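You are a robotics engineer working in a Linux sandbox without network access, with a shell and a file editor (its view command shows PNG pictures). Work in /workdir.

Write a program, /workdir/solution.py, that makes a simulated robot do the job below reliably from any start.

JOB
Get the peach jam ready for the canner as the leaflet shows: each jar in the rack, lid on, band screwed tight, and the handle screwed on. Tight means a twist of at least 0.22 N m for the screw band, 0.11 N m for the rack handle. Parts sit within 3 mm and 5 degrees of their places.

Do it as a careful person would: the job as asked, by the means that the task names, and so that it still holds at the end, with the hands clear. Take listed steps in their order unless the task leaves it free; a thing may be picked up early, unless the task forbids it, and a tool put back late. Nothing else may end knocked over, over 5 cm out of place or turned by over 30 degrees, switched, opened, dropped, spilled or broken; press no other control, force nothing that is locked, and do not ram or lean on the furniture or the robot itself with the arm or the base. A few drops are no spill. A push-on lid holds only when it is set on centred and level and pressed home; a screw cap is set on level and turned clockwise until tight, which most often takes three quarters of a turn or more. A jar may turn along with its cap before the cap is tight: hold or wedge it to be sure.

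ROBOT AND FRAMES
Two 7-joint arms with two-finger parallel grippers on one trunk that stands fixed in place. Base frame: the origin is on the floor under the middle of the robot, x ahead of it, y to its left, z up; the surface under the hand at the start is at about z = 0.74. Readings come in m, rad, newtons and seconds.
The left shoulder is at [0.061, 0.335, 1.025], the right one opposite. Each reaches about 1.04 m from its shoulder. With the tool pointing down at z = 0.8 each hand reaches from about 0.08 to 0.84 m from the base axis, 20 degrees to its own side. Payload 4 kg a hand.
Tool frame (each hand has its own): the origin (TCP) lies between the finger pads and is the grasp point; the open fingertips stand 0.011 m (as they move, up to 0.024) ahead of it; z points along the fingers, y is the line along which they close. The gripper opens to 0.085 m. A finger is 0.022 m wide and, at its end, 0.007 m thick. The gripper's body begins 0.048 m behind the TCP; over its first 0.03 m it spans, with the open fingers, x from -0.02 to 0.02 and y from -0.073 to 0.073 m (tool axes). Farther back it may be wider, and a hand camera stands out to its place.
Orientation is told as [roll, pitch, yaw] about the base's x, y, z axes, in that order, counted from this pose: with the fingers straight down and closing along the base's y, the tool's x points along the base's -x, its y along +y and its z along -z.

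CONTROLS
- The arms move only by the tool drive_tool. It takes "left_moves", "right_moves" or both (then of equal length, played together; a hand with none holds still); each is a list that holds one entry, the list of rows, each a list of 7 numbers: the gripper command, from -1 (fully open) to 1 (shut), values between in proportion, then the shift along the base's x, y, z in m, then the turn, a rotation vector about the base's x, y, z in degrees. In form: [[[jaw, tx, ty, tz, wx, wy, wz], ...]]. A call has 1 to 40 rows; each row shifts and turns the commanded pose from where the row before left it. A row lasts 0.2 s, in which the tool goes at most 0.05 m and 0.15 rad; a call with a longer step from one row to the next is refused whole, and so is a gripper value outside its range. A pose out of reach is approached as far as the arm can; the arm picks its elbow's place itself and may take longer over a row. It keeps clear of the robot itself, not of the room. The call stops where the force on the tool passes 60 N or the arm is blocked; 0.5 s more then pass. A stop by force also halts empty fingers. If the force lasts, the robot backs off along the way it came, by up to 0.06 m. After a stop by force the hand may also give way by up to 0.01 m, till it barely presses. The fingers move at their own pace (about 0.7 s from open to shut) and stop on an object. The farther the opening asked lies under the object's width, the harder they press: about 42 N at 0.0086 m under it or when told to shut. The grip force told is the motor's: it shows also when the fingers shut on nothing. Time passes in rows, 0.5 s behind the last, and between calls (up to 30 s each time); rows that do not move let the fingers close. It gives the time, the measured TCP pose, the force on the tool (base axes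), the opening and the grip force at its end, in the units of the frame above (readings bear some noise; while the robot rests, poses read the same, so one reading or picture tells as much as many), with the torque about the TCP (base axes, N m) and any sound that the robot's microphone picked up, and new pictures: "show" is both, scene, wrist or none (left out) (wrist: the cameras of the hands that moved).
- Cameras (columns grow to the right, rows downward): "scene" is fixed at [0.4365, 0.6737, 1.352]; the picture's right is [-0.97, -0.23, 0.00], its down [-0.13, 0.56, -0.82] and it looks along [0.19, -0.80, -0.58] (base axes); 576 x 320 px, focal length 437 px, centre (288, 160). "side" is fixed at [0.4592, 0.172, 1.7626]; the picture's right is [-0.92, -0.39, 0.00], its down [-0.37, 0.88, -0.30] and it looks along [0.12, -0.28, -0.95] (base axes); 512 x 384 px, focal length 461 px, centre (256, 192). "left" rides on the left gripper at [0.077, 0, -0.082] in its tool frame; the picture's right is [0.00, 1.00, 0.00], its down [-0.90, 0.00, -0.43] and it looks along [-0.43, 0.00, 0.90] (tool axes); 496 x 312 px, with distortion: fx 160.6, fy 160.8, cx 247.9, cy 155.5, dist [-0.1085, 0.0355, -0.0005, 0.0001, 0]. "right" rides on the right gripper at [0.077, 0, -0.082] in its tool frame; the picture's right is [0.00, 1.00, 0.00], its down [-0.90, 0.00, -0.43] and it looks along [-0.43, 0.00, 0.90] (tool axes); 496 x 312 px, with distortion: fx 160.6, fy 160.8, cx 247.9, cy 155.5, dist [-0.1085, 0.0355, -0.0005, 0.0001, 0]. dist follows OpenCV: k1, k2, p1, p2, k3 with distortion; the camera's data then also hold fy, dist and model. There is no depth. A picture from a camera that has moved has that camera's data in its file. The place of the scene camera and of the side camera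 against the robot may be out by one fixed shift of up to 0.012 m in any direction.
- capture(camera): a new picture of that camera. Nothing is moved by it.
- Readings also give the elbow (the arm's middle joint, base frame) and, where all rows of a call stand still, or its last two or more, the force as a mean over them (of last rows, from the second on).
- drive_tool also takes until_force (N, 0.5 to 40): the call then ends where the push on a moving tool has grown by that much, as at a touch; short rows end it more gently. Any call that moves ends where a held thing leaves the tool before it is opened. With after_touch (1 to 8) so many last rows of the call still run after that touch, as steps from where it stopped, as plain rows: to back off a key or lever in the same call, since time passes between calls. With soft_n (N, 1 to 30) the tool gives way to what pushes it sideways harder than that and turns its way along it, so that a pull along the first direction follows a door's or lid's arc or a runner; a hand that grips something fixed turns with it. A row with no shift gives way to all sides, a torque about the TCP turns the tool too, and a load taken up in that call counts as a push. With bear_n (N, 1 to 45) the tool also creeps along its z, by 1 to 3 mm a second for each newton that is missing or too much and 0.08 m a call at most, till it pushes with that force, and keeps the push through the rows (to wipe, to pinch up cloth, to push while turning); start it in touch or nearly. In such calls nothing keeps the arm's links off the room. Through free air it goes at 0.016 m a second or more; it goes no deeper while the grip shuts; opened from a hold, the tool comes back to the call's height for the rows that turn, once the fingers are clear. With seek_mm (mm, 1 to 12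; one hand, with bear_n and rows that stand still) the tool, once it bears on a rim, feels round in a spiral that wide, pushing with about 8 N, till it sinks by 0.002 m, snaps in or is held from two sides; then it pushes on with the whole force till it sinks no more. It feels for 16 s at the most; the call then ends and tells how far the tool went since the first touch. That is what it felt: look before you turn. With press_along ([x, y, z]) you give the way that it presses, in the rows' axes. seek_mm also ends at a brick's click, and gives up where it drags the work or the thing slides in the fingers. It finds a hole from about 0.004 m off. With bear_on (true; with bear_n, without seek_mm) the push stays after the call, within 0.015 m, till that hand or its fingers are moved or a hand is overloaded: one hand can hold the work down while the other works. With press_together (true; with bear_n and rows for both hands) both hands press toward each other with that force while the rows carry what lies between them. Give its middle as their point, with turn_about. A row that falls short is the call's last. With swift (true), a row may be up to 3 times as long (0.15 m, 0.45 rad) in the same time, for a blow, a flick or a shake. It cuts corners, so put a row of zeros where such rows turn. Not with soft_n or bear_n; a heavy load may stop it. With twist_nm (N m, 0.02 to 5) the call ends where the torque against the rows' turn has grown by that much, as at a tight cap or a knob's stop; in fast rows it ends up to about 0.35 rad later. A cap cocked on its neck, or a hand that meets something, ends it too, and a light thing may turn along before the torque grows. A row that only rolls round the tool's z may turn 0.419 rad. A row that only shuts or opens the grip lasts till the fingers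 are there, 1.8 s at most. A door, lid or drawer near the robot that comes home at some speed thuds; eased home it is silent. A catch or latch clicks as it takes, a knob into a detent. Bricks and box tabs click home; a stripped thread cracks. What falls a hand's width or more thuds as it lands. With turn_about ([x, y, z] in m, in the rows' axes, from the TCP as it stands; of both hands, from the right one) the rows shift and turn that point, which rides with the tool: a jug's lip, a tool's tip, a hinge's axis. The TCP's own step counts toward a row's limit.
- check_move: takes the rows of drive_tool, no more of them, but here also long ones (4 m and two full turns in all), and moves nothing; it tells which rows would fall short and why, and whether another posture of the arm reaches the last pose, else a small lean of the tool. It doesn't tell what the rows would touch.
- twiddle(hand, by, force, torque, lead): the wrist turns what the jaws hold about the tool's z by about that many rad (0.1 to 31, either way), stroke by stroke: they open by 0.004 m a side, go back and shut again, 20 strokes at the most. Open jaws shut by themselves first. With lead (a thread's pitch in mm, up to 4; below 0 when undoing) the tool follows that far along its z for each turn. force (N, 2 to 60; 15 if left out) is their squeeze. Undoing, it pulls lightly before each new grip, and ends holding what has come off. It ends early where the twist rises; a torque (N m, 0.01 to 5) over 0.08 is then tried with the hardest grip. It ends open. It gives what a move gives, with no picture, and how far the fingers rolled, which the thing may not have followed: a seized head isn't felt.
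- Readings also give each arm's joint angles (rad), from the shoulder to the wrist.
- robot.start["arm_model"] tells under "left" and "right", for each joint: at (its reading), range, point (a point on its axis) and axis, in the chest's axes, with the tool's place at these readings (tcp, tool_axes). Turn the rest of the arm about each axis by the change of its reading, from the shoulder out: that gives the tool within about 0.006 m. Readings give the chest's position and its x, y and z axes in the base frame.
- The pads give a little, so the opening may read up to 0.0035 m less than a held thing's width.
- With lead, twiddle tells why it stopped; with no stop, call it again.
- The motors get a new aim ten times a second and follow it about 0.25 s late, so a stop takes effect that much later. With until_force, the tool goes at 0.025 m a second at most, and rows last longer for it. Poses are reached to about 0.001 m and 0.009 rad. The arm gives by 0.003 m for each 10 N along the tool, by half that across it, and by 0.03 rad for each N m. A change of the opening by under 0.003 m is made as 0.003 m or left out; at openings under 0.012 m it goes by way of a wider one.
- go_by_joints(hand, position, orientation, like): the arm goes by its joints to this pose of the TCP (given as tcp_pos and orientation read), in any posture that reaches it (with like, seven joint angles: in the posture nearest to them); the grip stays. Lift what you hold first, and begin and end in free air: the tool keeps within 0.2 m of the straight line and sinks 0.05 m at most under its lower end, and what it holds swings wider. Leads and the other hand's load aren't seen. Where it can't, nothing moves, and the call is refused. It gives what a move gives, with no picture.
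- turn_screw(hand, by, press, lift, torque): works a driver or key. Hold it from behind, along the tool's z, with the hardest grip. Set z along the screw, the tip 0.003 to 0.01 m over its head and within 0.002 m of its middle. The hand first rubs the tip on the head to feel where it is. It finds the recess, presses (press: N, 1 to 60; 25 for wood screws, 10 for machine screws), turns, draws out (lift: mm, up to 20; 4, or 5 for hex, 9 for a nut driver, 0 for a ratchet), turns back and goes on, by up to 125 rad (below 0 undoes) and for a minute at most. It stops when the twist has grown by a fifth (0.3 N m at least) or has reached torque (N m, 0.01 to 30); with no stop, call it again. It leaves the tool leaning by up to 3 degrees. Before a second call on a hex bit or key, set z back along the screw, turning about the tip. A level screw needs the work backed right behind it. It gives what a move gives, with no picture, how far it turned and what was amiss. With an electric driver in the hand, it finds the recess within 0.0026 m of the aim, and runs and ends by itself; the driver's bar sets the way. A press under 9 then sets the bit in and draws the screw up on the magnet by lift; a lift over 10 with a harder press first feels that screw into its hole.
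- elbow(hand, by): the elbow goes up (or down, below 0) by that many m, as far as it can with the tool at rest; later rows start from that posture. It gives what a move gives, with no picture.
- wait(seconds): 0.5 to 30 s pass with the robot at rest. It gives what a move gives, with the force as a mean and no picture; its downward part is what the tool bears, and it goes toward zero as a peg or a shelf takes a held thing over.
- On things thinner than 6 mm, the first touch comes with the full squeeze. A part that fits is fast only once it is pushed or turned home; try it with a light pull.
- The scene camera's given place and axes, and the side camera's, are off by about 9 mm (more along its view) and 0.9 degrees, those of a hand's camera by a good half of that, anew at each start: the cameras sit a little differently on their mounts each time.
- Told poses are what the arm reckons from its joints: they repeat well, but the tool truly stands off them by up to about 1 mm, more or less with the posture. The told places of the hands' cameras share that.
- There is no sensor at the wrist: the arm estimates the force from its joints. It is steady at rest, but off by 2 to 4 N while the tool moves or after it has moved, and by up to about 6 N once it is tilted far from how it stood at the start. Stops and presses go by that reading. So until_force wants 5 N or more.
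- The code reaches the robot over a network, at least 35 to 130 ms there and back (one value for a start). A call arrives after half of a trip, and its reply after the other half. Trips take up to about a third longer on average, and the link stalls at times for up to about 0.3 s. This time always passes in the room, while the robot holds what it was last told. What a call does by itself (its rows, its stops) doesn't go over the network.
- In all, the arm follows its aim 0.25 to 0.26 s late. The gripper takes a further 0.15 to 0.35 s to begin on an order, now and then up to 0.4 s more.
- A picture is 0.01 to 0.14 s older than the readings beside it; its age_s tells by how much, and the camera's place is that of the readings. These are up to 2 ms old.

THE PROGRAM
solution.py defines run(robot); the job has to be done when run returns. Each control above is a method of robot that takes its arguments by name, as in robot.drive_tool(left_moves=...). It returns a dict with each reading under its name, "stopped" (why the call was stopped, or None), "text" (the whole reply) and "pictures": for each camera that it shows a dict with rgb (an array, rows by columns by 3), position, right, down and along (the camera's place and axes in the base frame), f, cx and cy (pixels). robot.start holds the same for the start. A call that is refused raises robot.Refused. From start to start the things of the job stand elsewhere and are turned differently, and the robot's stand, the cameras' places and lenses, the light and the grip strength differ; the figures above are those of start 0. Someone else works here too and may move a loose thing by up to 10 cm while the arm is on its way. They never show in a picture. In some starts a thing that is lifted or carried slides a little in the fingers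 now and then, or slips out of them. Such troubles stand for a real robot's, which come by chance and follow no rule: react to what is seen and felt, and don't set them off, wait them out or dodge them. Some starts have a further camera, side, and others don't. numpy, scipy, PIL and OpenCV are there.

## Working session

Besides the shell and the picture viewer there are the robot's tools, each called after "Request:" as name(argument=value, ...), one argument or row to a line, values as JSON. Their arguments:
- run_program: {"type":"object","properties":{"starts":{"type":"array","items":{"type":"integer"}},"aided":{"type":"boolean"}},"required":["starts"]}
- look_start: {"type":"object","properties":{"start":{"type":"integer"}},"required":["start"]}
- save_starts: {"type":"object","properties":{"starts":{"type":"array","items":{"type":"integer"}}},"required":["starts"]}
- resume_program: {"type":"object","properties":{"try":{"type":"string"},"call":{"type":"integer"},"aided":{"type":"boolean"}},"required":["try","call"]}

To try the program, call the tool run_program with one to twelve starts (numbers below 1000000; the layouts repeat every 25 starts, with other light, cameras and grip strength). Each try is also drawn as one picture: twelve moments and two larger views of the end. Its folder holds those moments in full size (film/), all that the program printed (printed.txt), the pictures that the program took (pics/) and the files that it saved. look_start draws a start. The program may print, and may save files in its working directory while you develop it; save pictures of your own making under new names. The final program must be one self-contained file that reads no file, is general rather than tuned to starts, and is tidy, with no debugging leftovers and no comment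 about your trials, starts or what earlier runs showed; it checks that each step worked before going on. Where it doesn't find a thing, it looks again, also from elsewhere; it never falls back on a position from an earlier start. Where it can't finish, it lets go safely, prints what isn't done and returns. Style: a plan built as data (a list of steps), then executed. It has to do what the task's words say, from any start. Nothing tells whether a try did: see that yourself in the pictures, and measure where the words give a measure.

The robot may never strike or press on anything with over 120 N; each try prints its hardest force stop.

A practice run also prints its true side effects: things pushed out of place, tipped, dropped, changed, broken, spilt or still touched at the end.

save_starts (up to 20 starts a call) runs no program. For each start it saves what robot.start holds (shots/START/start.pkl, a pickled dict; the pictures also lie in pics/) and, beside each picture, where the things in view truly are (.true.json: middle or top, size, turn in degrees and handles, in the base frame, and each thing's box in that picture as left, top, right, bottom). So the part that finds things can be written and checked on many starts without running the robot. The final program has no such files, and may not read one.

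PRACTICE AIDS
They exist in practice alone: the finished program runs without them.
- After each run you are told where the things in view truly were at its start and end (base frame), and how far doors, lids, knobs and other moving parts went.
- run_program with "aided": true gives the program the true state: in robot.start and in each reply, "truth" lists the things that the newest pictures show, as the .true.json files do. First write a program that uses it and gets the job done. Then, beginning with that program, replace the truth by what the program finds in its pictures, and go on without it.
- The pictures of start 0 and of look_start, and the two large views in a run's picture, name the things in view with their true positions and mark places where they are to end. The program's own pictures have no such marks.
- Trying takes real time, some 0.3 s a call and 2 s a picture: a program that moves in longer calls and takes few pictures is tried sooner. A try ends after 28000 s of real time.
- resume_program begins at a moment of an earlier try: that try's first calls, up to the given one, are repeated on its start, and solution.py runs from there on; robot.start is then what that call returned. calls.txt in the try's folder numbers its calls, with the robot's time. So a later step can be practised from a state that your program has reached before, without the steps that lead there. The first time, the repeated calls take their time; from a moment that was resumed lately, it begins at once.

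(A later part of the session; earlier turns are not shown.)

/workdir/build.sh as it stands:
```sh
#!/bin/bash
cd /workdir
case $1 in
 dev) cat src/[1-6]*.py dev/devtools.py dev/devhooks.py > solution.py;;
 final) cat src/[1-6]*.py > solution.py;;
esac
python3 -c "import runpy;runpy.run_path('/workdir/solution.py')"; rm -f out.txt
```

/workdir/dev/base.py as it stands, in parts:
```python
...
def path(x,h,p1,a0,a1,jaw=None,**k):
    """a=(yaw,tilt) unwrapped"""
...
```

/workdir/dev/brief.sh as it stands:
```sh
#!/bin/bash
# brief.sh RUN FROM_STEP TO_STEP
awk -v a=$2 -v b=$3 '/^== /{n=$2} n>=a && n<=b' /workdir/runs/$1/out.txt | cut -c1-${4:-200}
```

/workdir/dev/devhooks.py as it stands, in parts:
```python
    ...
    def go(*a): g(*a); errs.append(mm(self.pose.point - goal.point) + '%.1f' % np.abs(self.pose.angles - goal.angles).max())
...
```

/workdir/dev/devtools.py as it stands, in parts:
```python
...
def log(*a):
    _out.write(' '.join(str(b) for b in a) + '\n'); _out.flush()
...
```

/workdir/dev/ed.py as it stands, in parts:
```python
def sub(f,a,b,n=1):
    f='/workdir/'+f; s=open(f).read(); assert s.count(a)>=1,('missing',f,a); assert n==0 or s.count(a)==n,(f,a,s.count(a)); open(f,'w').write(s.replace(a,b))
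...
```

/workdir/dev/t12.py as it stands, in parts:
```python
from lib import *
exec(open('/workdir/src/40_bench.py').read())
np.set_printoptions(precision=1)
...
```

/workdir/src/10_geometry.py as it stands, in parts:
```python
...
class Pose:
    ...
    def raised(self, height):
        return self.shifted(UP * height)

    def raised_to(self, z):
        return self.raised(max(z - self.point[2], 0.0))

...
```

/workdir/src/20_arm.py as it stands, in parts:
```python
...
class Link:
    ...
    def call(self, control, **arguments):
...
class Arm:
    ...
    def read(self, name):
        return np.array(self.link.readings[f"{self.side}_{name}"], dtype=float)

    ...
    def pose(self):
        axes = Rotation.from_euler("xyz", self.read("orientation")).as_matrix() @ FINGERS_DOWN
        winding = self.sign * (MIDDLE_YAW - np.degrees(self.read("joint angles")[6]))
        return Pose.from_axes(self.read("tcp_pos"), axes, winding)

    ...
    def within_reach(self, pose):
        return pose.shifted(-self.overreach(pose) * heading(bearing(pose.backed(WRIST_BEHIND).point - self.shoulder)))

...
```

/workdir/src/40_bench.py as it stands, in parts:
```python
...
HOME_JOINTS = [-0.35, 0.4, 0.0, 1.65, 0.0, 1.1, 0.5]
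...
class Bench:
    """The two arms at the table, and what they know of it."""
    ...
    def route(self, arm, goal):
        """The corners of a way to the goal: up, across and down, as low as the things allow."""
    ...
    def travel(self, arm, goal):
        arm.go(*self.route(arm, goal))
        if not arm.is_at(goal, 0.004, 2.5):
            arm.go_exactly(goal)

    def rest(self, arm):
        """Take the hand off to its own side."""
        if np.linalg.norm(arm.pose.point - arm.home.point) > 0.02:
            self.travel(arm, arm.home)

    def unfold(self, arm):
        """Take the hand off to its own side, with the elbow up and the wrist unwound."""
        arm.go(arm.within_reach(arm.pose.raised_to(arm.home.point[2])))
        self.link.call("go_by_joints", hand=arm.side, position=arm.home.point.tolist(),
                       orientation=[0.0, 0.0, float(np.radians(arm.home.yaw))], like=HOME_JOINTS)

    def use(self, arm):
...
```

View /workdir/runs/028_start16/film.png

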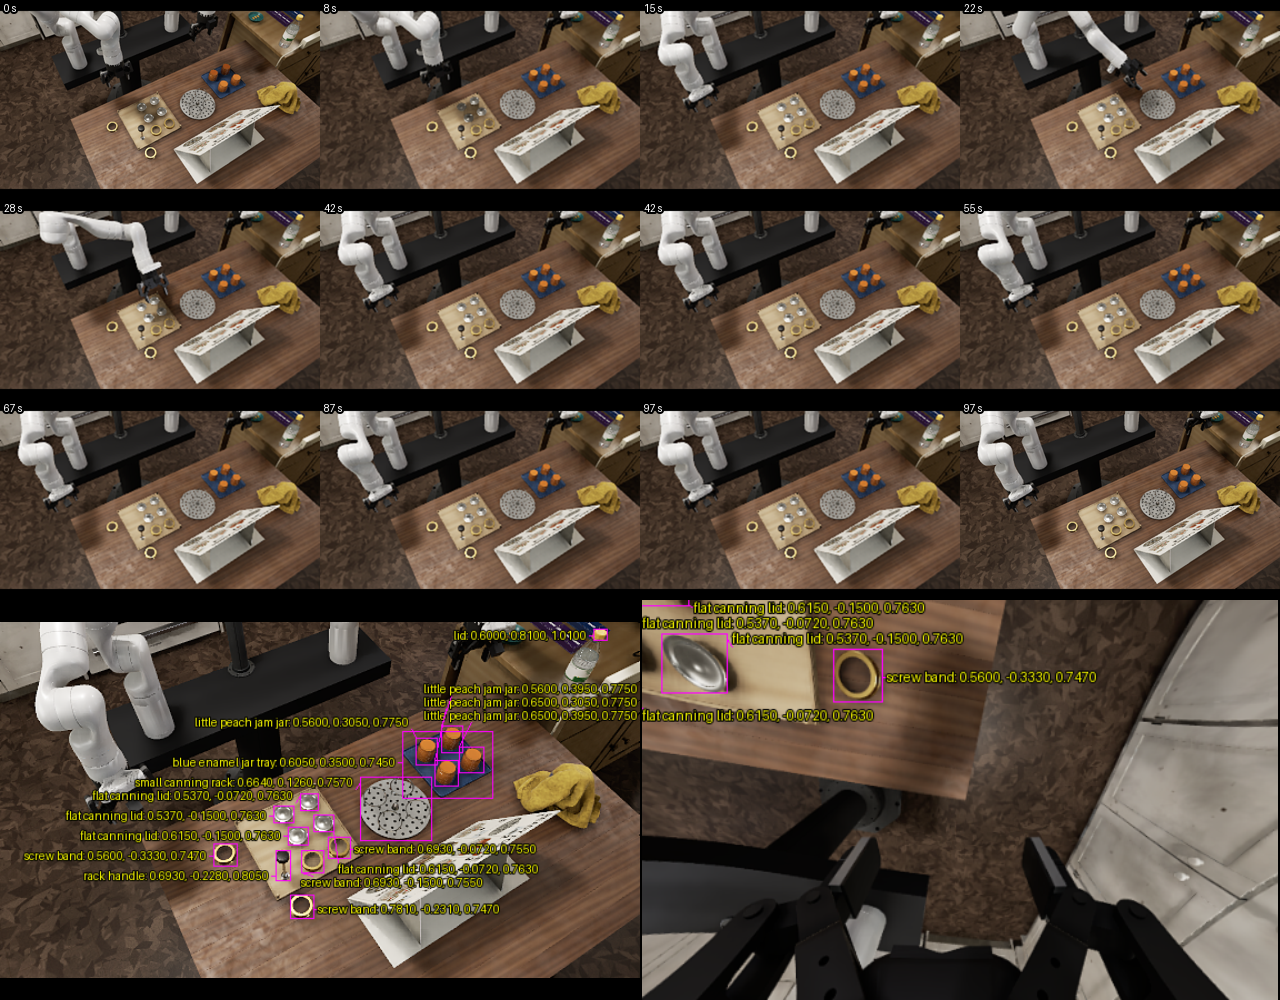

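```bash
cd /workdir; cat dev/ed.py; python3 - <<'E'
import sys; sys.path.insert(0,'dev')
from ed import *
sub('40_bench.py', '''        """Take the hand off to its own side."""
        if np.linalg.norm(arm.pose.point - arm.home.point) > 0.02:
            self.travel(arm, arm.home)
''', '''        """Take the hand off to its own side, and the arm back to its usual posture."""
        if np.linalg.norm(arm.pose.point - arm.home.point) > 0.02:
            arm.go(*self.route(arm, arm.home))
        if np.abs(arm.read("joint angles") - HOME_JOINTS).max() > 0.9:
            self.unfold(arm)
''')
sub('40_bench.py', '''        arm.go(arm.within_reach(arm.pose.raised_to(arm.home.point[2])))
        self.link.call("go_by_joints", hand=arm.side, position=arm.home.point.tolist(),
                       orientation=[0.0, 0.0, float(np.radians(arm.home.yaw))], like=HOME_JOINTS)
''', '''        high = arm.home.raised(0.1)
        arm.go(arm.within_reach(arm.pose.raised_to(high.point[2])))
        self.link.call("go_by_joints", hand=arm.side, position=high.point.tolist(),
                       orientation=[0.0, 0.0, float(np.radians(high.yaw))], like=HOME_JOINTS)
        arm.go(arm.home)
''')
E
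cat >> dev/devhooks.py <<'E'
_unfold = Bench.unfold
def _dev_unfold(self, arm):
    j = arm.read('joint angles').round(1); _unfold(self, arm)
    log('     unfold', arm.side, j, '->', arm.read('joint angles').round(1))
Bench.unfold = _dev_unfold
E
tail -22 dev/devhooks.py | cut -c1-200; ./build.sh dev; python3 -c "import solution"
```

```text
def sub(f,a,b,n=1):
    f='/workdir/'+f; s=open(f).read(); assert s.count(a)>=1,('missing',f,a); assert n==0 or s.count(a)==n,(f,a,s.count(a)); open(f,'w').write(s.replace(a,b))
def swap(f,name,new):
    """replace a whole def (top level or method) by new text"""
    import re
    f='/workdir/'+f; L=open(f).read().split('\n')
    idx=[i for i,l in enumerate(L) if re.match(r'\s*def '+name+r'\(',l)]; assert len(idx)==1,(name,idx)
    i=idx[0]; ind=len(L[i])-len(L[i].lstrip()); j=i+1
    while j<len(L) and (not L[j].strip() or len(L[j])-len(L[j].lstrip())>ind): j+=1
    while not L[j-1].strip(): j-=1
    while L[i-1].strip().startswith('@'): i-=1
    L[i:j]=new.strip('\n').split('\n'); open(f,'w').write('\n'.join(L))
            except Trouble as trouble: dev_trouble(job, trouble); raise
        return g
    for step in plan: step.action = traced(step, step.action)
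    job.recover = traced(None, job.recover)
    return [s for s in plan if STOP_AT is None or s.number < STOP_AT]
def dev_trouble(job, trouble):
    log('TROUBLE call', CALLS[0], trouble, [(f.name, f.lineno) for f in traceback.extract_tb(trouble.__traceback__) if not f.name.startswith(('g', '_dev'))])
    for arm in (job.left, job.right):
        if apart(arm.pose.point, arm.home.point) > 0.02: show(arm, '    ')
    TROUBLES[0] += 1
    if TROUBLES[0] >= MAX_TROUBLES: raise SystemExit
_carry_out = carry_out
def carry_out(job, step):
    STEP[0] = '%d %s' % (step.number, step.text)
    log('==', STEP[0], 'call', CALLS[0], 't', job.link.readings['time_s'], 'cpu', round(time.process_time()))
    with open('states.pkl', 'ab') as out: pickle.dump((CALLS[0], step.number, dump_state(job)), out)
    return _carry_out(job, step)
_unfold = Bench.unfold
def _dev_unfold(self, arm):
    j = arm.read('joint angles').round(1); _unfold(self, arm)
    log('     unfold', arm.side, j, '->', arm.read('joint angles').round(1))
Bench.unfold = _dev_unfoldTraceback (most recent call last):
  File "<stdin>", line 3, in <module>
  File "/workdir/dev/ed.py", line 2, in sub
    f='/workdir/'+f; s=open(f).read(); assert s.count(a)>=1,('missing',f,a); assert n==0 or s.count(a)==n,(f,a,s.count(a)); open(f,'w').write(s.replace(a,b))
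                       ~~~~^^^
FileNotFoundError: [Errno 2] No such file or directory: '/workdir/40_bench.py'
```

```bash
cd /workdir; python3 - <<'E'
import sys; sys.path.insert(0,'dev')
from ed import *
sub('src/40_bench.py', '''        """Take the hand off to its own side."""
        if np.linalg.norm(arm.pose.point - arm.home.point) > 0.02:
            self.travel(arm, arm.home)
''', '''        """Take the hand off to its own side, and the arm back to its usual posture."""
        if np.linalg.norm(arm.pose.point - arm.home.point) > 0.02:
            arm.go(*self.route(arm, arm.home))
        if np.abs(arm.read("joint angles") - HOME_JOINTS).max() > 0.9:
            self.unfold(arm)
''')
sub('src/40_bench.py', '''        arm.go(arm.within_reach(arm.pose.raised_to(arm.home.point[2])))
        self.link.call("go_by_joints", hand=arm.side, position=arm.home.point.tolist(),
                       orientation=[0.0, 0.0, float(np.radians(arm.home.yaw))], like=HOME_JOINTS)
''', '''        high = arm.home.raised(0.1)
        arm.go(arm.within_reach(arm.pose.raised_to(high.point[2])))
        self.link.call("go_by_joints", hand=arm.side, position=high.point.tolist(),
                       orientation=[0.0, 0.0, float(np.radians(high.yaw))], like=HOME_JOINTS)
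        arm.go(arm.home)
''')
E
./build.sh dev; python3 -c "import solution"
```

```text
(no output)
```

Request:
run_program(
  starts=[16,1,18,19,5,11,12,15],
  aided=true,
)

```text
start 16: the program ran to its end; ended at 1101 s after 621 calls; force stops 0; side effects: none; picture: runs/029_start16/film.png
truly, at the start (base frame, m): small canning rack middle [0.664, 0.126, 0.757], turned -96.0 degrees; little peach jam jar middle [0.65, 0.395, 0.775], turned -90.0 degrees; flat canning lid middle [0.537, -0.072, 0.763], turned -90.0 degrees; little peach jam jar middle [0.65, 0.305, 0.775], turned -90.0 degrees; flat canning lid middle [0.537, -0.15, 0.763], turned -90.0 degrees; little peach jam jar middle [0.56, 0.395, 0.775], turned -90.0 degrees; flat canning lid middle [0.615, -0.072, 0.763], turned -90.0 degrees; little peach jam jar middle [0.56, 0.305, 0.775], turned -90.0 degrees; flat canning lid middle [0.615, -0.15, 0.763], turned -90.0 degrees; screw band middle [0.56, -0.333, 0.747], turned -81.0 degrees; screw band middle [0.781, -0.231, 0.747], turned -160.0 degrees; screw band middle [0.693, -0.072, 0.755], turned -90.0 degrees; screw band middle [0.693, -0.15, 0.755], turned -90.0 degrees; rack handle middle [0.693, -0.228, 0.805], turned -90.0 degrees; lid drying board middle [0.615, -0.15, 0.753], turned -90.0 degrees; blue enamel jar tray middle [0.605, 0.35, 0.745], turned -90.0 degrees
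truly, at the end (base frame, m): small canning rack middle [0.633, 0.128, 0.757], turned -101.0 degrees; little peach jam jar middle [0.583, 0.095, 0.78], turned 150.0 degrees; flat canning lid middle [0.681, 0.162, 0.811], turned 146.0 degrees; little peach jam jar middle [0.599, 0.177, 0.78], turned 144.0 degrees; flat canning lid middle [0.666, 0.079, 0.811], turned 151.0 degrees; little peach jam jar middle [0.665, 0.079, 0.78], turned 151.0 degrees; flat canning lid middle [0.599, 0.177, 0.811], turned 144.0 degrees; little peach jam jar middle [0.681, 0.163, 0.78], turned 147.0 degrees; flat canning lid middle [0.582, 0.095, 0.811], turned 147.0 degrees; screw band middle [0.681, 0.163, 0.807], turned -32.0 degrees; screw band middle [0.583, 0.095, 0.807], turned -105.0 degrees; screw band middle [0.599, 0.177, 0.807], turned -40.0 degrees; screw band middle [0.665, 0.079, 0.807], turned -5.0 degrees; rack handle middle [0.633, 0.128, 0.818], turned -108.0 degrees; blue enamel jar tray middle [0.605, 0.35, 0.745], turned -90.0 degrees; lid middle [0.6, 0.81, 1.01], turned 90.0 degrees
Trouble in 'set the near left band on its jar': the band does not sit in its place.
The jars are ready for the canner.

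start 1: the program ran to its end; ended at 1273 s after 721 calls; force stops 0; side effects: none; picture: runs/029_start1/film.png
truly, at the start (base frame, m): small canning rack middle [0.648, 0.008, 0.757], turned -176.0 degrees; little peach jam jar middle [0.642, 0.29, 0.775], turned -93.0 degrees; flat canning lid middle [0.537, -0.172, 0.763], turned -90.0 degrees; little peach jam jar middle [0.637, 0.2, 0.775], turned -93.0 degrees; flat canning lid middle [0.537, -0.25, 0.763], turned -90.0 degrees; little peach jam jar middle [0.552, 0.296, 0.775], turned -93.0 degrees; flat canning lid middle [0.615, -0.172, 0.763], turned -90.0 degrees; little peach jam jar middle [0.546, 0.205, 0.775], turned -93.0 degrees; flat canning lid middle [0.615, -0.25, 0.763], turned -90.0 degrees; screw band middle [0.529, -0.432, 0.747], turned -13.0 degrees; screw band middle [0.615, -0.328, 0.755], turned -90.0 degrees; screw band middle [0.693, -0.172, 0.755], turned -90.0 degrees; screw band middle [0.693, -0.25, 0.755], turned -90.0 degrees; rack handle middle [0.693, -0.328, 0.805], turned -90.0 degrees; blue enamel jar tray middle [0.594, 0.248, 0.745], turned -93.0 degrees; lid drying board middle [0.615, -0.25, 0.753], turned -90.0 degrees
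truly, at the end (base frame, m): small canning rack middle [0.631, 0.011, 0.757], turned -178.0 degrees; little peach jam jar middle [0.591, -0.032, 0.78], turned 148.0 degrees; flat canning lid middle [0.673, -0.029, 0.811], turned 153.0 degrees; little peach jam jar middle [0.586, 0.052, 0.78], turned 154.0 degrees; flat canning lid middle [0.67, 0.054, 0.811], turned 150.0 degrees; little peach jam jar middle [0.673, -0.029, 0.78], turned 150.0 degrees; flat canning lid middle [0.586, 0.052, 0.811], turned 146.0 degrees; little peach jam jar middle [0.67, 0.055, 0.78], turned 150.0 degrees; flat canning lid middle [0.591, -0.033, 0.811], turned 151.0 degrees; screw band middle [0.67, 0.055, 0.807], turned 43.0 degrees; screw band middle [0.673, -0.029, 0.807], turned -32.0 degrees; screw band middle [0.591, -0.032, 0.807], turned -35.0 degrees; screw band middle [0.586, 0.052, 0.807], turned -9.0 degrees; rack handle middle [0.631, 0.011, 0.818], turned -109.0 degrees; water bottle middle [0.6, 0.71, 0.906], turned 90.0 degrees; pill dish middle [0.32, 0.73, 0.81], turned 0.0 degrees
Trouble in 'set the far right jar in its place': the jar has slipped from the left hand.
Trouble in 'set the far right jar in its place': the jar has slipped from the left hand.
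Trouble in 'set the far right jar in its place': the jar is not where it was.
The jars are ready for the canner.

start 18: the program ran to its end; ended at 1132 s after 620 calls; force stops 0; side effects: none; picture: runs/029_start18/film.png
truly, at the start (base frame, m): small canning rack middle [0.707, 0.141, 0.757], turned -77.0 degrees; little peach jam jar middle [0.696, 0.441, 0.775], turned -89.0 degrees; flat canning lid middle [0.607, -0.039, 0.763], turned -91.0 degrees; little peach jam jar middle [0.697, 0.351, 0.775], turned -89.0 degrees; flat canning lid middle [0.606, -0.117, 0.763], turned -91.0 degrees; little peach jam jar middle [0.605, 0.44, 0.775], turned -89.0 degrees; flat canning lid middle [0.685, -0.039, 0.763], turned -91.0 degrees; little peach jam jar middle [0.606, 0.349, 0.775], turned -89.0 degrees; flat canning lid middle [0.684, -0.117, 0.763], turned -91.0 degrees; screw band middle [0.505, -0.154, 0.747], turned -78.0 degrees; screw band middle [0.683, -0.195, 0.755], turned -91.0 degrees; screw band middle [0.763, -0.04, 0.755], turned -91.0 degrees; screw band middle [0.762, -0.118, 0.755], turned -91.0 degrees; rack handle middle [0.761, -0.196, 0.805], turned -91.0 degrees; blue enamel jar tray middle [0.651, 0.395, 0.745], turned -89.0 degrees; lid drying board middle [0.684, -0.117, 0.753], turned -91.0 degrees
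truly, at the end (base frame, m): small canning rack middle [0.676, 0.141, 0.757], turned -84.0 degrees; little peach jam jar middle [0.629, 0.178, 0.78], turned 146.0 degrees; flat canning lid middle [0.722, 0.105, 0.811], turned 153.0 degrees; little peach jam jar middle [0.638, 0.095, 0.78], turned 146.0 degrees; flat canning lid middle [0.713, 0.189, 0.811], turned 155.0 degrees; little peach jam jar middle [0.713, 0.188, 0.78], turned 145.0 degrees; flat canning lid middle [0.638, 0.095, 0.811], turned 144.0 degrees; little peach jam jar middle [0.722, 0.104, 0.78], turned 145.0 degrees; flat canning lid middle [0.629, 0.178, 0.811], turned 142.0 degrees; screw band middle [0.713, 0.188, 0.807], turned -29.0 degrees; screw band middle [0.722, 0.104, 0.807], turned -1.0 degrees; screw band middle [0.638, 0.095, 0.807], turned -39.0 degrees; screw band middle [0.629, 0.178, 0.807], turned -1.0 degrees; rack handle middle [0.676, 0.141, 0.818], turned -87.0 degrees; blue enamel jar tray middle [0.651, 0.395, 0.745], turned -89.0 degrees; water bottle middle [0.65, 0.86, 0.906], turned 90.0 degrees
Trouble in 'set the far left band on its jar': the band does not sit in its place.
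The jars are ready for the canner.

start 19: the program ran to its end; ended at 1124 s after 640 calls; force stops 0; side effects: none; picture: runs/029_start19/film.png
truly, at the start (base frame, m): small canning rack middle [0.717, 0.032, 0.757], turned -91.0 degrees; little peach jam jar middle [0.7, 0.295, 0.775], turned -90.0 degrees; flat canning lid middle [0.614, -0.164, 0.763], turned -92.0 degrees; little peach jam jar middle [0.7, 0.205, 0.775], turned -90.0 degrees; flat canning lid middle [0.611, -0.241, 0.763], turned -92.0 degrees; little peach jam jar middle [0.61, 0.295, 0.775], turned -90.0 degrees; flat canning lid middle [0.692, -0.167, 0.763], turned -92.0 degrees; little peach jam jar middle [0.61, 0.205, 0.775], turned -90.0 degrees; flat canning lid middle [0.689, -0.245, 0.763], turned -92.0 degrees; screw band middle [0.604, -0.332, 0.755], turned -74.0 degrees; screw band middle [0.686, -0.323, 0.755], turned -92.0 degrees; screw band middle [0.77, -0.17, 0.755], turned -92.0 degrees; screw band middle [0.767, -0.248, 0.755], turned -92.0 degrees; rack handle middle [0.764, -0.326, 0.805], turned -92.0 degrees; lid drying board middle [0.689, -0.245, 0.753], turned -92.0 degrees; blue enamel jar tray middle [0.655, 0.25, 0.745], turned -90.0 degrees
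truly, at the end (base frame, m): small canning rack middle [0.683, 0.03, 0.757], turned -92.0 degrees; little peach jam jar middle [0.64, -0.011, 0.78], turned 150.0 degrees; flat canning lid middle [0.724, -0.013, 0.811], turned 148.0 degrees; little peach jam jar middle [0.643, 0.073, 0.78], turned 142.0 degrees; flat canning lid middle [0.727, 0.071, 0.811], turned 150.0 degrees; little peach jam jar middle [0.728, 0.07, 0.78], turned 149.0 degrees; flat canning lid middle [0.64, -0.011, 0.811], turned 147.0 degrees; little peach jam jar middle [0.724, -0.013, 0.78], turned 147.0 degrees; flat canning lid middle [0.642, 0.073, 0.811], turned 139.0 degrees; screw band middle [0.728, 0.07, 0.807], turned 111.0 degrees; screw band middle [0.724, -0.013, 0.807], turned -40.0 degrees; screw band middle [0.64, -0.011, 0.807], turned -37.0 degrees; screw band middle [0.643, 0.073, 0.807], turned -44.0 degrees; rack handle middle [0.683, 0.03, 0.818], turned -111.0 degrees; lid middle [0.65, 0.71, 1.01], turned 90.0 degrees; water bottle middle [0.65, 0.71, 0.906], turned 90.0 degrees
The jars are ready for the canner.

start 5: the program ran to its end; ended at 1259 s after 698 calls; force stops 0; side effects: none; picture: runs/029_start5/film.png
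truly, at the start (base frame, m): small canning rack middle [0.599, -0.017, 0.757], turned -91.0 degrees; little peach jam jar middle [0.591, 0.249, 0.775], turned -88.0 degrees; flat canning lid middle [0.487, -0.222, 0.763], turned -90.0 degrees; little peach jam jar middle [0.594, 0.159, 0.775], turned -88.0 degrees; flat canning lid middle [0.487, -0.3, 0.763], turned -90.0 degrees; little peach jam jar middle [0.5, 0.246, 0.775], turned -88.0 degrees; flat canning lid middle [0.565, -0.222, 0.763], turned -90.0 degrees; little peach jam jar middle [0.503, 0.155, 0.775], turned -88.0 degrees; flat canning lid middle [0.565, -0.3, 0.763], turned -90.0 degrees; screw band middle [0.448, -0.475, 0.747], turned 1.0 degrees; screw band middle [0.565, -0.378, 0.755], turned -90.0 degrees; screw band middle [0.643, -0.222, 0.755], turned -90.0 degrees; screw band middle [0.643, -0.3, 0.755], turned -90.0 degrees; rack handle middle [0.71, -0.364, 0.757], turned 18.0 degrees; lid drying board middle [0.565, -0.3, 0.753], turned -90.0 degrees; blue enamel jar tray middle [0.547, 0.202, 0.745], turned -88.0 degrees
truly, at the end (base frame, m): small canning rack middle [0.603, -0.016, 0.757], turned -93.0 degrees; little peach jam jar middle [0.563, 0.028, 0.78], turned 150.0 degrees; flat canning lid middle [0.647, 0.023, 0.811], turned 145.0 degrees; little peach jam jar middle [0.559, -0.056, 0.78], turned 132.0 degrees; flat canning lid middle [0.642, -0.06, 0.811], turned 158.0 degrees; little peach jam jar middle [0.647, 0.023, 0.78], turned 148.0 degrees; flat canning lid middle [0.559, -0.056, 0.811], turned 150.0 degrees; little peach jam jar middle [0.642, -0.06, 0.78], turned -169.0 degrees; flat canning lid middle [0.564, 0.028, 0.811], turned 148.0 degrees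; screw band middle [0.647, 0.023, 0.807], turned 46.0 degrees; screw band middle [0.642, -0.06, 0.807], turned -25.0 degrees; screw band middle [0.563, 0.028, 0.807], turned -37.0 degrees; screw band middle [0.559, -0.056, 0.807], turned -16.0 degrees; rack handle middle [0.603, -0.016, 0.818], turned 128.0 degrees; water bottle middle [0.55, 0.66, 0.906], turned 90.0 degrees; lid drying board middle [0.565, -0.3, 0.753], turned -90.0 degrees
Trouble in 'set the near right jar in its place': the jar has slipped from the left hand.
Trouble in 'screw the handle on': drive_tool was refused: row 1 steps farther than a row can; nothing moved.
Trouble in 'screw the handle on': go_by_joints was refused: it found no way there; nothing moved.
The jars are ready for the canner.

start 11: the program ran to its end; ended at 857 s after 562 calls; force stops 0; side effects: none; picture: runs/029_start11/film.png
truly, at the start (base frame, m): small canning rack middle [0.716, 0.145, 0.757], turned -94.0 degrees; little peach jam jar middle [0.683, 0.449, 0.775], turned -85.0 degrees; flat canning lid middle [0.587, -0.022, 0.763], turned -90.0 degrees; little peach jam jar middle [0.691, 0.358, 0.775], turned -85.0 degrees; flat canning lid middle [0.587, -0.1, 0.763], turned -90.0 degrees; little peach jam jar middle [0.593, 0.441, 0.775], turned -85.0 degrees; flat canning lid middle [0.665, -0.022, 0.763], turned -90.0 degrees; little peach jam jar middle [0.601, 0.35, 0.775], turned -85.0 degrees; flat canning lid middle [0.665, -0.1, 0.763], turned -90.0 degrees; screw band middle [0.498, -0.169, 0.747], turned 68.0 degrees; screw band middle [0.665, -0.178, 0.755], turned -90.0 degrees; screw band middle [0.743, -0.022, 0.755], turned -90.0 degrees; screw band middle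 [0.743, -0.1, 0.755], turned -90.0 degrees; rack handle middle [0.742, -0.199, 0.757], turned -126.0 degrees; lid drying board middle [0.665, -0.1, 0.753], turned -90.0 degrees; blue enamel jar tray middle [0.642, 0.4, 0.745], turned -85.0 degrees
truly, at the end (base frame, m): small canning rack middle [0.67, 0.15, 0.757], turned -85.0 degrees; little peach jam jar middle [0.623, 0.187, 0.78], turned -79.0 degrees; flat canning lid middle [0.717, 0.111, 0.811], turned -86.0 degrees; little peach jam jar middle [0.633, 0.104, 0.78], turned -80.0 degrees; flat canning lid middle [0.673, 0.193, 0.812], turned -88.0 degrees; little peach jam jar middle [0.698, 0.195, 0.792], turned -87.0 degrees; flat canning lid middle [0.621, 0.187, 0.812], turned -85.0 degrees; little peach jam jar middle [0.716, 0.111, 0.78], turned -79.0 degrees; flat canning lid middle [0.633, 0.104, 0.811], turned -85.0 degrees; screw band middle [0.673, 0.193, 0.814], turned 76.0 degrees; screw band middle [0.665, -0.178, 0.755], turned -90.0 degrees; screw band middle [0.743, -0.022, 0.755], turned -90.0 degrees; screw band middle [0.743, -0.1, 0.755], turned -90.0 degrees; rack handle middle [0.742, -0.199, 0.757], turned -131.0 degrees; blue enamel jar tray middle [0.642, 0.4, 0.745], turned -85.0 degrees; lid middle [0.65, 0.86, 1.01], turned 90.0 degrees
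Trouble in 'set the far left band on its jar': the band does not sit in its place.
Trouble in 'set the far left band on its jar': the band does not sit in its place.
Trouble in 'set the far left band on its jar': no lid is to be seen.
Trouble in 'set the far left band on its jar': no lid is to be seen.
Trouble in 'set the far left band on its jar': no lid is to be seen.
Trouble in 'set the far left band on its jar': no lid is to be seen.
Not done: set the far left band on its jar; screw the far left band down; set the far right band on its jar; screw the far right band down; set the near left band on its jar; screw the near left band down; set the near right band on its jar; screw the near right band down; lay the handle ready; tighten the far right band; tighten the near right band; tighten the near left band; tighten the far left band; screw the handle on.

start 12: the program ran to its end; ended at 1135 s after 611 calls; force stops 0; side effects: none; picture: runs/029_start12/film.png
truly, at the start (base frame, m): small canning rack middle [0.646, -0.017, 0.757], turned -87.0 degrees; little peach jam jar middle [0.65, 0.245, 0.775], turned -90.0 degrees; flat canning lid middle [0.537, -0.222, 0.763], turned -90.0 degrees; little peach jam jar middle [0.65, 0.155, 0.775], turned -90.0 degrees; flat canning lid middle [0.537, -0.3, 0.763], turned -90.0 degrees; little peach jam jar middle [0.56, 0.245, 0.775], turned -90.0 degrees; flat canning lid middle [0.615, -0.222, 0.763], turned -90.0 degrees; little peach jam jar middle [0.56, 0.155, 0.775], turned -90.0 degrees; flat canning lid middle [0.615, -0.3, 0.763], turned -90.0 degrees; screw band middle [0.526, -0.484, 0.747], turned 79.0 degrees; screw band middle [0.782, -0.342, 0.747], turned 24.0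 degrees; screw band middle [0.693, -0.222, 0.755], turned -90.0 degrees; screw band middle [0.693, -0.3, 0.755], turned -90.0 degrees; rack handle middle [0.602, -0.406, 0.761], turned -104.0 degrees; blue enamel jar tray middle [0.605, 0.2, 0.745], turned -90.0 degrees; lid drying board middle [0.615, -0.3, 0.753], turned -90.0 degrees
truly, at the end (base frame, m): small canning rack middle [0.632, -0.014, 0.757], turned -119.0 degrees; little peach jam jar middle [0.615, 0.044, 0.78], turned 122.0 degrees; flat canning lid middle [0.689, 0.003, 0.811], turned 123.0 degrees; little peach jam jar middle [0.575, -0.03, 0.78], turned 145.0 degrees; flat canning lid middle [0.651, -0.072, 0.811], turned 117.0 degrees; little peach jam jar middle [0.689, 0.004, 0.78], turned 123.0 degrees; flat canning lid middle [0.614, 0.044, 0.811], turned 121.0 degrees; little peach jam jar middle [0.65, -0.072, 0.78], turned 147.0 degrees; flat canning lid middle [0.575, -0.03, 0.811], turned 124.0 degrees; screw band middle [0.689, 0.004, 0.807], turned 107.0 degrees; screw band middle [0.575, -0.03, 0.807], turned 55.0 degrees; screw band middle [0.65, -0.072, 0.807], turned -67.0 degrees; screw band middle [0.615, 0.044, 0.807], turned -32.0 degrees; rack handle middle [0.632, -0.014, 0.818], turned 146.0 degrees; lid middle [0.6, 0.66, 1.01], turned 90.0 degrees; water bottle middle [0.6, 0.66, 0.906], turned 90.0 degrees
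Trouble in 'set the far right band on its jar': the band does not sit in its place.
The jars are ready for the canner.

start 15: the program ran to its end; ended at 1152 s after 627 calls; force stops 0; side effects: none; picture: runs/029_start15/film.png
truly, at the start (base frame, m): small canning rack middle [0.703, -0.049, 0.757], turned -88.0 degrees; little peach jam jar middle [0.685, 0.248, 0.775], turned -90.0 degrees; flat canning lid middle [0.587, -0.222, 0.763], turned -90.0 degrees; little peach jam jar middle [0.685, 0.157, 0.775], turned -90.0 degrees; flat canning lid middle [0.587, -0.3, 0.763], turned -90.0 degrees; little peach jam jar middle [0.595, 0.248, 0.775], turned -90.0 degrees; flat canning lid middle [0.665, -0.222, 0.763], turned -90.0 degrees; little peach jam jar middle [0.594, 0.158, 0.775], turned -90.0 degrees; flat canning lid middle [0.665, -0.3, 0.763], turned -90.0 degrees; screw band middle [0.554, -0.493, 0.747], turned -46.0 degrees; screw band middle [0.665, -0.378, 0.755], turned -90.0 degrees; screw band middle [0.743, -0.222, 0.755], turned -90.0 degrees; screw band middle [0.756, -0.315, 0.755], turned -172.0 degrees; rack handle middle [0.827, -0.409, 0.753], turned -15.0 degrees; lid drying board middle [0.665, -0.3, 0.753], turned -90.0 degrees; blue enamel jar tray middle [0.64, 0.203, 0.745], turned -90.0 degrees
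truly, at the end (base frame, m): small canning rack middle [0.676, -0.05, 0.757], turned -98.0 degrees; little peach jam jar middle [0.63, -0.085, 0.78], turned 177.0 degrees; flat canning lid middle [0.724, -0.013, 0.811], turned 149.0 degrees; little peach jam jar middle [0.64, -0.002, 0.78], turned 153.0 degrees; flat canning lid middle [0.713, -0.097, 0.811], turned 152.0 degrees; little peach jam jar middle [0.723, -0.013, 0.78], turned 149.0 degrees; flat canning lid middle [0.641, -0.002, 0.811], turned 154.0 degrees; little peach jam jar middle [0.713, -0.097, 0.78], turned 173.0 degrees; flat canning lid middle [0.63, -0.085, 0.811], turned 147.0 degrees; screw band middle [0.723, -0.013, 0.807], turned 9.0 degrees; screw band middle [0.713, -0.097, 0.807], turned -32.0 degrees; screw band middle [0.64, -0.002, 0.807], turned -30.0 degrees; screw band middle [0.63, -0.085, 0.807], turned -120.0 degrees; rack handle middle [0.676, -0.05, 0.818], turned 154.0 degrees; pill dish middle [0.37, 0.68, 0.81], turned 0.0 degrees; lid drying board middle [0.665, -0.3, 0.753], turned -90.0 degrees
The jars are ready for the canner.
```

```bash
cd /workdir; dev/brief.sh 029_start11 11 15 190 | head -90
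```

```text
== 11 set the far left lid in its place call 145 t 221.7 cpu 33
     measure pick #42 lid 0.46 shift [-0.8 1.9 0.0] err [-0.9 1.5 0.0] lean 0/0
     measure_freely pick #43 lid 0.73 shift [1.4 -2.1 1.2] err [0.5 -0.5 1.2] lean 2/0
     take right [587.4 -100.6 761.0] [-170.  -30.   -0.] w 0.0499
     rack #44 shift [-0.3 -1.9] -0.1 err [-0.3 -0.5]
     measure see_seat #44 jar 0.70 shift [0.6 -0.7 0.0] err [-0.7 -0.4 0.0] lean 0/0
     exact line_up right [0.3 -0.3 -0.8]0.3 [-0.6 0.7 1.1]0.3 [-0.2 -0.2 -1.1]0.4 [0.9 -0.2 -0.6]0.3 j [ 0.9  1.2  0.4  0.6 -0.1  0.9 -0.6]
     measure_freely line_up #45 lid 0.86 shift [0.3 -0.3 0.0] err [0.5 -0.8 -0.6] lean 0/0
     exact line_up right [0.3 0.1 0.0]0.5 [-0.6 -0.2 1.6]0.5 [-0.1 -0.5 -1.5]0.4 [0.1 0.3 0.1]0.3 j [ 0.9  1.2  0.4  0.6 -0.1  0.9 -0.6]
     feel lower short [0.2] right [-170.  -30.   -0.] F [1.  0.2 1.7] w 0.0499
     measure_freely lower #46 lid 0.88 shift [0.7 0.7 0.0] err [0.1 -0.7 -0.0] lean 0/0
     measure set_down #47 lid 0.77 shift [0.1 -0.0 0.0] err [0.4 -0.4 -0.0] lean 0/0
     measure set_down #48 lid 0.79 shift [-0.1 0.2 0.0] err [0.3 -0.2 -0.0] lean 0/0
== 12 set the far right lid in its place call 173 t 255.5 cpu 37
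     measure pick #49 lid 0.51 shift [-0.2 0.9 0.0] err [-0.6 1.1 0.0] lean 0/0
     measure_freely pick #50 lid 0.69 shift [0.8 -1.3 0.0] err [0.3 -0.2 0.0] lean 0/0
     take right [587.3 -22.2 761.0] [-150.  -17.    0.] w 0.0504
     measure see_seat #51 jar 0.76 shift [0.7 -0.5 0.0] err [0.3 0.0 0.0] lean 0/0
     measure_freely line_up #52 lid 0.78 shift [-0.7 -0.3 0.0] err [0.0 0.4 0.4] lean 0/0
     exact line_up right [-1.0 0.3 0.8]0.3 [0.2 -0.6 -1.5]0.3 [0.0 1.0 1.9]0.4 [0.1 -0.3 -1.1]0.3 j [ 0.6  1.2  0.1  0.6 -0.1  1.1 -0. ]
     feel lower short [0.4] right [-150.  -17.   -0.] F [0.1 0.6 1.7] w 0.0504
     measure_freely lower #53 lid 0.84 shift [0.7 0.3 0.0] err [-0.0 0.3 -0.0] lean 0/0
     measure set_down #54 lid 0.74 shift [0.3 -0.1 0.0] err [0.6 -0.1 -0.0] lean 0/0
     measure set_down #55 lid 0.75 shift [0.1 -0.2 0.0] err [0.4 -0.2 -0.0] lean 0/0
== 13 set the near left lid in its place call 199 t 282.1 cpu 40
     measure pick #56 lid 0.51 shift [0.3 -2.5 0.0] err [0.5 -0.4 0.0] lean 0/0
     measure_freely pick #57 lid 0.75 shift [-0.3 0.2 0.0] err [0.2 -0.2 0.0] lean 0/0
     take right [665.2 -22.2 761.0] [-150.  -17.    0.] w 0.0504
     measure see_seat #58 jar 0.84 shift [0.6 -0.7 0.0] err [0.3 -1.0 0.0] lean 0/0
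     measure_freely line_up #59 lid 0.88 shift [0.2 -0.4 0.0] err [0.3 0.1 0.6] lean 0/0
     feel lower short [0.4] right [-150.  -17.    0.] F [-0.9  0.4  1.2] w 0.0504
     measure_freely lower #60 lid 0.78 shift [-0.0 -0.4 0.0] err [0.3 -0.4 -0.0] lean 0/1
     measure set_down #61 lid 0.84 shift [-0.0 -0.1 0.0] err [0.3 -0.1 -0.0] lean 0/0
     measure set_down #62 lid 0.69 shift [-0.2 0.1 0.0] err [0.1 0.1 -0.0] lean 0/0
== 14 set the near right lid in its place call 222 t 304.6 cpu 43
     measure pick #63 lid 0.52 shift [-0.2 0.0 0.0] err [0.0 -0.4 0.0] lean 0/0
     measure_freely pick #64 lid 0.70 shift [0.5 0.1 0.0] err [0.5 -0.4 0.0] lean 0/0
     take right [665.5 -100.4 761.0] [-150.   -9.    0.] w 0.0504
     measure see_seat #65 jar 0.92 shift [0.8 -0.3 0.0] err [0.2 -0.4 0.0] lean 0/0
     measure_freely line_up #66 lid 0.71 shift [0.2 -0.4 0.0] err [1.1 -0.5 0.2] lean 0/0
     feel lower short [0.3] right [-150.   -9.    0.] F [-0.9 -1.5  1.2] w 0.0504
     measure_freely lower #67 lid 0.79 shift [0.7 0.6 0.0] err [0.9 0.1 -0.0] lean 0/0
     measure set_down #68 lid 0.70 shift [-0.5 -0.4 0.0] err [-0.3 -0.9 -0.0] lean 0/0
     measure set_down #69 lid 0.60 shift [1.2 0.5 0.0] err [1.4 0.0 -0.0] lean 0/0
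== 15 set the far left band on its jar call 247 t 330.3 cpu 46
     measure pick #70 band 0.90 shift [0.9 -0.7 0.0] err [-0.0 -0.5 0.0] lean 0/0
     measure_freely pick #71 band 0.76 shift [0.2 0.3 0.0] err [0.2 -0.2 0.0] lean 0/0
     take right [498.2 -169.2 740.0] [-150.  -30.   -0.] w 0.0569
     measure see_seat #72 lid 0.85 shift [-0.1 0.2 0.0] err [0.5 -0.2 -0.0] lean 0/0
     measure_freely line_up #73 band 0.79 shift [0.4 -0.2 0.0] err [0.3 0.2 -0.7] lean 0/0
     feel lower short [-0.6] right [-150.  -30.    0.] F [0.2 0.2 1.8] w 0.0569
     measure_freely lower #74 band 0.65 shift [-0.2 -0.1 -5.2] err [-0.1 -0.9 -4.2] lean 6/0
     lower True off [-1.1 -0.3 -1.0] F [-1.6 -1.8  7.9]
     measure set_down #75 band 0.60 shift [1.4 1.6 0.0] err [0.8 0.4 1.0] lean 0/0
     measure set_down #76 band 0.81 shift [0.6 0.4 0.0] err [0.1 -0.8 1.0] lean 0/0
TROUBLE call 269 the band does not sit in its place [('fill', 1655), ('set_down', 1628)]
     right t 360.6 [0.7157 0.1832 0.8884] [-150.   -30.3    0.3] F [1.6 0.5 1.3] T [-0.06  0.27 -0.01] w 0.0713 0.1 j [ 0.8  1.1  0.4  0.7 -0.3  0.9 -0. ]
     rack #77 shift [0.9 1.8] 0.0 err [0.7 1.4]
     measure review #78 jar 0.71 NONE, prior err [0.3 0.7 0.0] lean 0/0
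     measure review #78 lid 0.45 shift [1.0 -2.9 0.0] err [1.4 -1.2 -0.0] lean 0/0
     measure review #78 band 0.89 shift [-1.3 -0.0 0.0] err [-1.0 0.7 1.0] lean 0/0
     measure review #79 jar 0.77 NONE, prior err [0.3 0.7 0.0] lean 0/0
     measure review #79 lid 0.46 shift [2.7 1.6 0.0] err [3.1 3.3 -0.0] lean 0/0
     measure review #79 band 0.86 shift [-1.0 0.3 0.0] err [-0.7 1.0 1.0] lean 0/0
     review ['jar', 'lid'] ['band[724.0 189.7 807.0]']
     survey board [ 0.6648 -0.102   0.753 ] leaflet True missing [0, 0, 0, 0] b[724.0 189.7] b[664.1 -177.9] h[776.0 -153.4] b[742.7 -101.3] b[743.2 -19.6]
     measure pick #85 band 0.86 shift [0.9 0.3 0.0] err [-0.1 0.9 1.0] lean 0/0
     measure_freely pick #86 band 0.85 shift [0.3 0.1 0.0] err [0.3 1.0 1.0] lean 0/0
     take left [725.3 190.0 807.0] [180.   0.  -0.] w 0.0571
     rack #87 shift [-13.8 3.5] 5.3 err [-0.0 0.8]
     measure see_seat #87 lid 0.29 NONE, prior err [45.5 8.9 -32.0] lean 0/24
     measure see_seat #88 lid 0.48 shift [2.8 -0.1 0.0] err [53.9 32.6 -30.0] lean 0/35
     exact line_up left [0.0 -0.1 5.7]0.3 [1.4 -0.0 1.4]0.6 [-1.0 -0.1 -0.9]0.4 [-0.9 -0.1 -0.9]0.1 j [ 0.2  1.   0.   0.8 -0.   1.3 -0.2]
     measure_freely line_up #89 band 0.34 NONE, prior err [1.1 0.5 -5.9] lean 0/31
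     exact line_up left [0.8 -0.1 2.1]0.2 [0.8 -0.1 1.9]0.3 [-0.6 -0.2 -2.3]0.5 [-0.6 -0.4 -2.3]0.2 [-0.4 -0.4 -2.2]0.3 j [ 0.2  1.   0.   0.8 -0.   1.3 -0.2]
     feel lower short [10.9] left [180.   0.  -0.] F [-0.2  0.   2. ] w 0.0569
     measure_freely lower #90 band 0.34 NONE, prior err [2.9 -0.4 -21.0] lean 0/32
     lower False off [0.3 -0.7 10.6] F [-1.  -1.   4.6]
     measure_freely line_up #91 band 0.34 NONE, prior err [3.1 0.5 -9.4] lean 0/32
     feel lower short [10.3] left [180.  -0.   0.] F [0.  1.5 1.1] w 0.0569
     measure_freely lower #92 band 0.38 NONE, prior err [2.9 0.6 -20.0] lean 0/32
     lower False off [0.8 0.2 10.2] F [-1.5  1.8  5.3]
     measure_freely line_up #93 band 0.34 NONE, prior err [2.4 1.0 -9.6] lean 0/32
     feel lower short [10.5] left [180.  -0.  -0.] F [ 0.   1.2 -1.3] w 0.0569
     measure_freely lower #94 band 0.35 NONE, prior err [2.9 1.6 -20.0] lean 0/32
     lower False off [0.4 -0.6 10.3] F [-3.9  2.1  6.9]
     measure_freely line_up #95 band 0.32 NONE, prior err [2.5 1.3 -10.2] lean 0/32
     feel lower short [10.8] left [180.  -0.  -0.] F [ 1.   0.3 -0.2] w 0.0569
     measure_freely lower #96 band 0.25 NONE, prior err [1.9 0.6 -21.0] lean 0/32
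     lower False off [-0.7 1.0 10.7] F [-2.3 -2.8  5.8]
```

```bash
cd /workdir; for s in 16 18 12; do echo "#### $s"; grep -n -B16 -A3 "^TROUBLE" runs/029_start$s/out.txt | cut -c1-170; done
```

```text
#### 16
124-     see_band z 0.821
125-     exact run_down left [-0.3 -0.2 0.7]0.3 [-0.4 -0.1 -0.6]0.2 [1.0 0.3 0.3]0.2 [-0.4 0.2 -0.6]0.2 j [ 0.6  1.1  0.5  0.9 -0.4  1.3 -1.9]
126-     measure see_band #87 band 0.64 shift [-2.4 -4.6 0.0] err [-2.8 -5.2 7.0] lean 0/0
127-     measure see_band #87 band 0.76 shift [0.3 -0.7 0.0] err [-0.1 -1.3 -0.0] lean 0/0
128-     see_band z 0.814
129-== 19 set the near left band on its jar call 355 t 527.5 cpu 55
130-     measure pick #88 band 0.84 shift [-0.1 -0.6 0.0] err [0.2 0.2 0.0] lean 0/0
131-     measure_freely pick #89 band 0.75 shift [0.4 0.5 0.0] err [0.6 0.7 0.0] lean 0/0
132-     take right [693.6 -71.3 748.0] [-140.  -17.    0.] w 0.0567
133-     measure see_seat #90 lid 0.74 shift [0.4 0.2 0.0] err [-0.6 0.8 -0.0] lean 0/0
134-     measure_freely line_up #91 band 0.69 shift [0.1 -0.1 0.0] err [0.6 0.3 -0.0] lean 0/0
135-     feel lower short [-0.7] right [-140.  -17.    0.] F [-1.5  0.1  2.8] w 0.0567
136-     measure_freely lower #92 band 0.81 shift [1.5 0.7 -0.8] err [-0.0 0.6 0.2] lean 1/0
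137-     lower True off [-1.7 0.2 -0.8] F [-3.7 -1.8  8.6]
138-     measure set_down #93 band 0.81 shift [1.7 1.0 0.0] err [0.1 0.8 1.0] lean 0/0
139-     measure set_down #94 band 0.56 shift [1.2 0.5 0.0] err [-0.4 0.2 1.0] lean 0/0
140:TROUBLE call 382 the band does not sit in its place [('fill', 1655), ('set_down', 1628)]
141-     right t 561.6 [0.5904 0.1685 0.8867] [-139.8  -16.8    0.3] F [-0.8  1.  -3.1] T [-0.04 -0.34  0.  ] w 0.0712 0.1 j [ 0.8  0.9  0.2  0.9 -0.2  1.   0. ]
142-     measure review #96 jar 0.55 NONE, prior err [-0.5 -0.9 0.0] lean 0/0
143-     measure review #96 lid 0.45 shift [-0.7 -2.7 0.0] err [-0.1 -3.6 -0.0] lean 0/0
#### 18
81-     measure_freely line_up #66 lid 0.80 shift [-0.1 0.3 0.0] err [-0.2 0.7 0.6] lean 0/0
82-     feel lower short [0.3] right [-150.   -9.    0.] F [ 1.3 -0.7  2.9] w 0.0505
83-     measure_freely lower #67 lid 0.71 shift [1.0 1.0 2.4] err [0.3 1.7 2.4] lean 2/0
84-     measure set_down #68 lid 0.72 shift [0.4 0.3 0.0] err [-0.3 1.1 -0.0] lean 0/0
85-     measure set_down #69 lid 0.61 shift [1.2 0.7 0.0] err [0.6 1.5 -0.0] lean 0/0
86-== 15 set the far left band on its jar call 240 t 327.7 cpu 48
87-     measure pick #70 band 0.85 shift [-0.2 0.1 0.0] err [-0.4 0.6 0.0] lean 0/0
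88-     measure_freely pick #71 band 0.81 shift [-0.0 -0.2 0.0] err [-0.4 0.4 0.0] lean 0/0
89-     take right [504.6 -153.6 740.0] [-150.  -24.   -0.] w 0.0567
90-     measure see_seat #72 lid 0.83 shift [-0.3 0.1 0.0] err [0.2 0.9 -0.0] lean 0/0
91-     measure_freely line_up #73 band 0.84 shift [0.6 0.6 1.0] err [-0.0 0.6 0.5] lean 3/1
92-     feel lower short [0.2] right [-150.  -22.    0.] F [-0.1 -0.8  2.4] w 0.0567
93-     measure_freely lower #74 band 0.77 shift [0.3 0.2 0.0] err [0.5 1.1 1.0] lean 0/0
94-     lower True off [-0.4 -0.3 0.1] F [-2.5 -3.   7.3]
95-     measure set_down #75 band 0.78 shift [0.2 0.3 0.0] err [0.4 1.2 1.0] lean 0/0
96-     measure set_down #76 band 0.53 shift [0.4 0.2 0.0] err [0.6 1.1 1.0] lean 0/0
97:TROUBLE call 266 the band does not sit in its place [('fill', 1655), ('set_down', 1628)]
98-     right t 361.1 [0.6968 0.1903 0.8893] [-149.8  -21.7    0.1] F [1.2 0.5 2.3] T [-0.2   0.53 -0.09] w 0.0713 0.1 j [ 0.7  1.2  0.2  0.3 -0.1  1.2 -0.2]
99-     measure review #78 jar 0.51 NONE, prior err [0.3 0.6 0.0] lean 0/0
100-     measure review #78 lid 0.42 shift [-1.6 -3.9 0.0] err [-1.4 -4.3 -0.0] lean 0/0
#### 12
105-     exact run_down left [-0.3 0.6 0.4]0.2 [0.2 -0.6 -0.0]0.3 [0.1 0.9 -0.6]0.5 [0.2 -1.2 0.4]0.4 j [ 0.6  1.2  0.6  0.7 -0.5  1.4 -2. ]
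106-     measure see_band #80 band 0.57 shift [-1.9 -5.2 0.0] err [-2.6 -4.4 7.0] lean 0/0
107-     measure see_band #80 band 0.70 shift [0.3 -0.8 0.0] err [-0.3 0.1 -0.0] lean 0/0
108-     see_band z 0.814
109-== 17 set the far right band on its jar call 297 t 436.5 cpu 56
110-     measure pick #81 band 0.85 shift [0.0 0.5 0.0] err [0.3 0.5 0.0] lean 0/0
111-     measure_freely pick #82 band 0.91 shift [-0.1 -0.1 0.0] err [0.3 0.3 0.0] lean 0/0
112-     take right [693.3 -221.7 748.0] [-130.   -9.    0.] w 0.0568
113-     measure see_seat #83 lid 0.74 shift [0.4 -0.2 0.0] err [0.3 -0.2 -0.0] lean 0/0
114-     measure_freely line_up #84 band 0.83 shift [0.6 0.4 0.0] err [0.2 0.4 -0.4] lean 0/0
115-     exact line_up right [0.1 0.4 1.1]0.3 [0.3 -0.3 -0.4]0.3 [-0.3 0.0 -1.2]0.4 [-0.5 0.2 0.2]0.3 j [ 0.5  0.9  0.2  1.1 -0.3  1.   0.6]
116-     feel lower short [-0.6] right [-130.   -9.   -0.] F [ 0.  -0.3  1.3] w 0.0568
117-     measure_freely lower #85 band 0.83 shift [1.8 0.6 -0.3] err [1.1 0.4 0.7] lean 0/0
118-     lower True off [-1.4 1.1 -0.7] F [-0.7 -1.4  8.4]
119-     measure set_down #86 band 0.82 shift [1.9 0.6 0.0] err [1.2 0.4 1.0] lean 0/0
120-     measure set_down #87 band 0.65 shift [1.2 -0.0 0.0] err [0.5 -0.2 1.0] lean 0/0
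121:TROUBLE call 323 the band does not sit in its place [('fill', 1655), ('set_down', 1628)]
122-     right t 469.1 [ 0.6722 -0.0608  0.887 ] [-130.2   -8.8    0.1] F [0.5 0.6 0.1] T [-0.11  0.06  0.11] w 0.0712 0.1 j [ 0.5  0.9  0.2  1.  -0.3  1.1  0.6]
123-     measure review #89 jar 0.62 NONE, prior err [-0.9 -0.4 0.0] lean 0/0
124-     measure review #89 lid 0.46 shift [-0.8 -1.0 0.0] err [-1.7 -1.4 -0.0] lean 0/0
```

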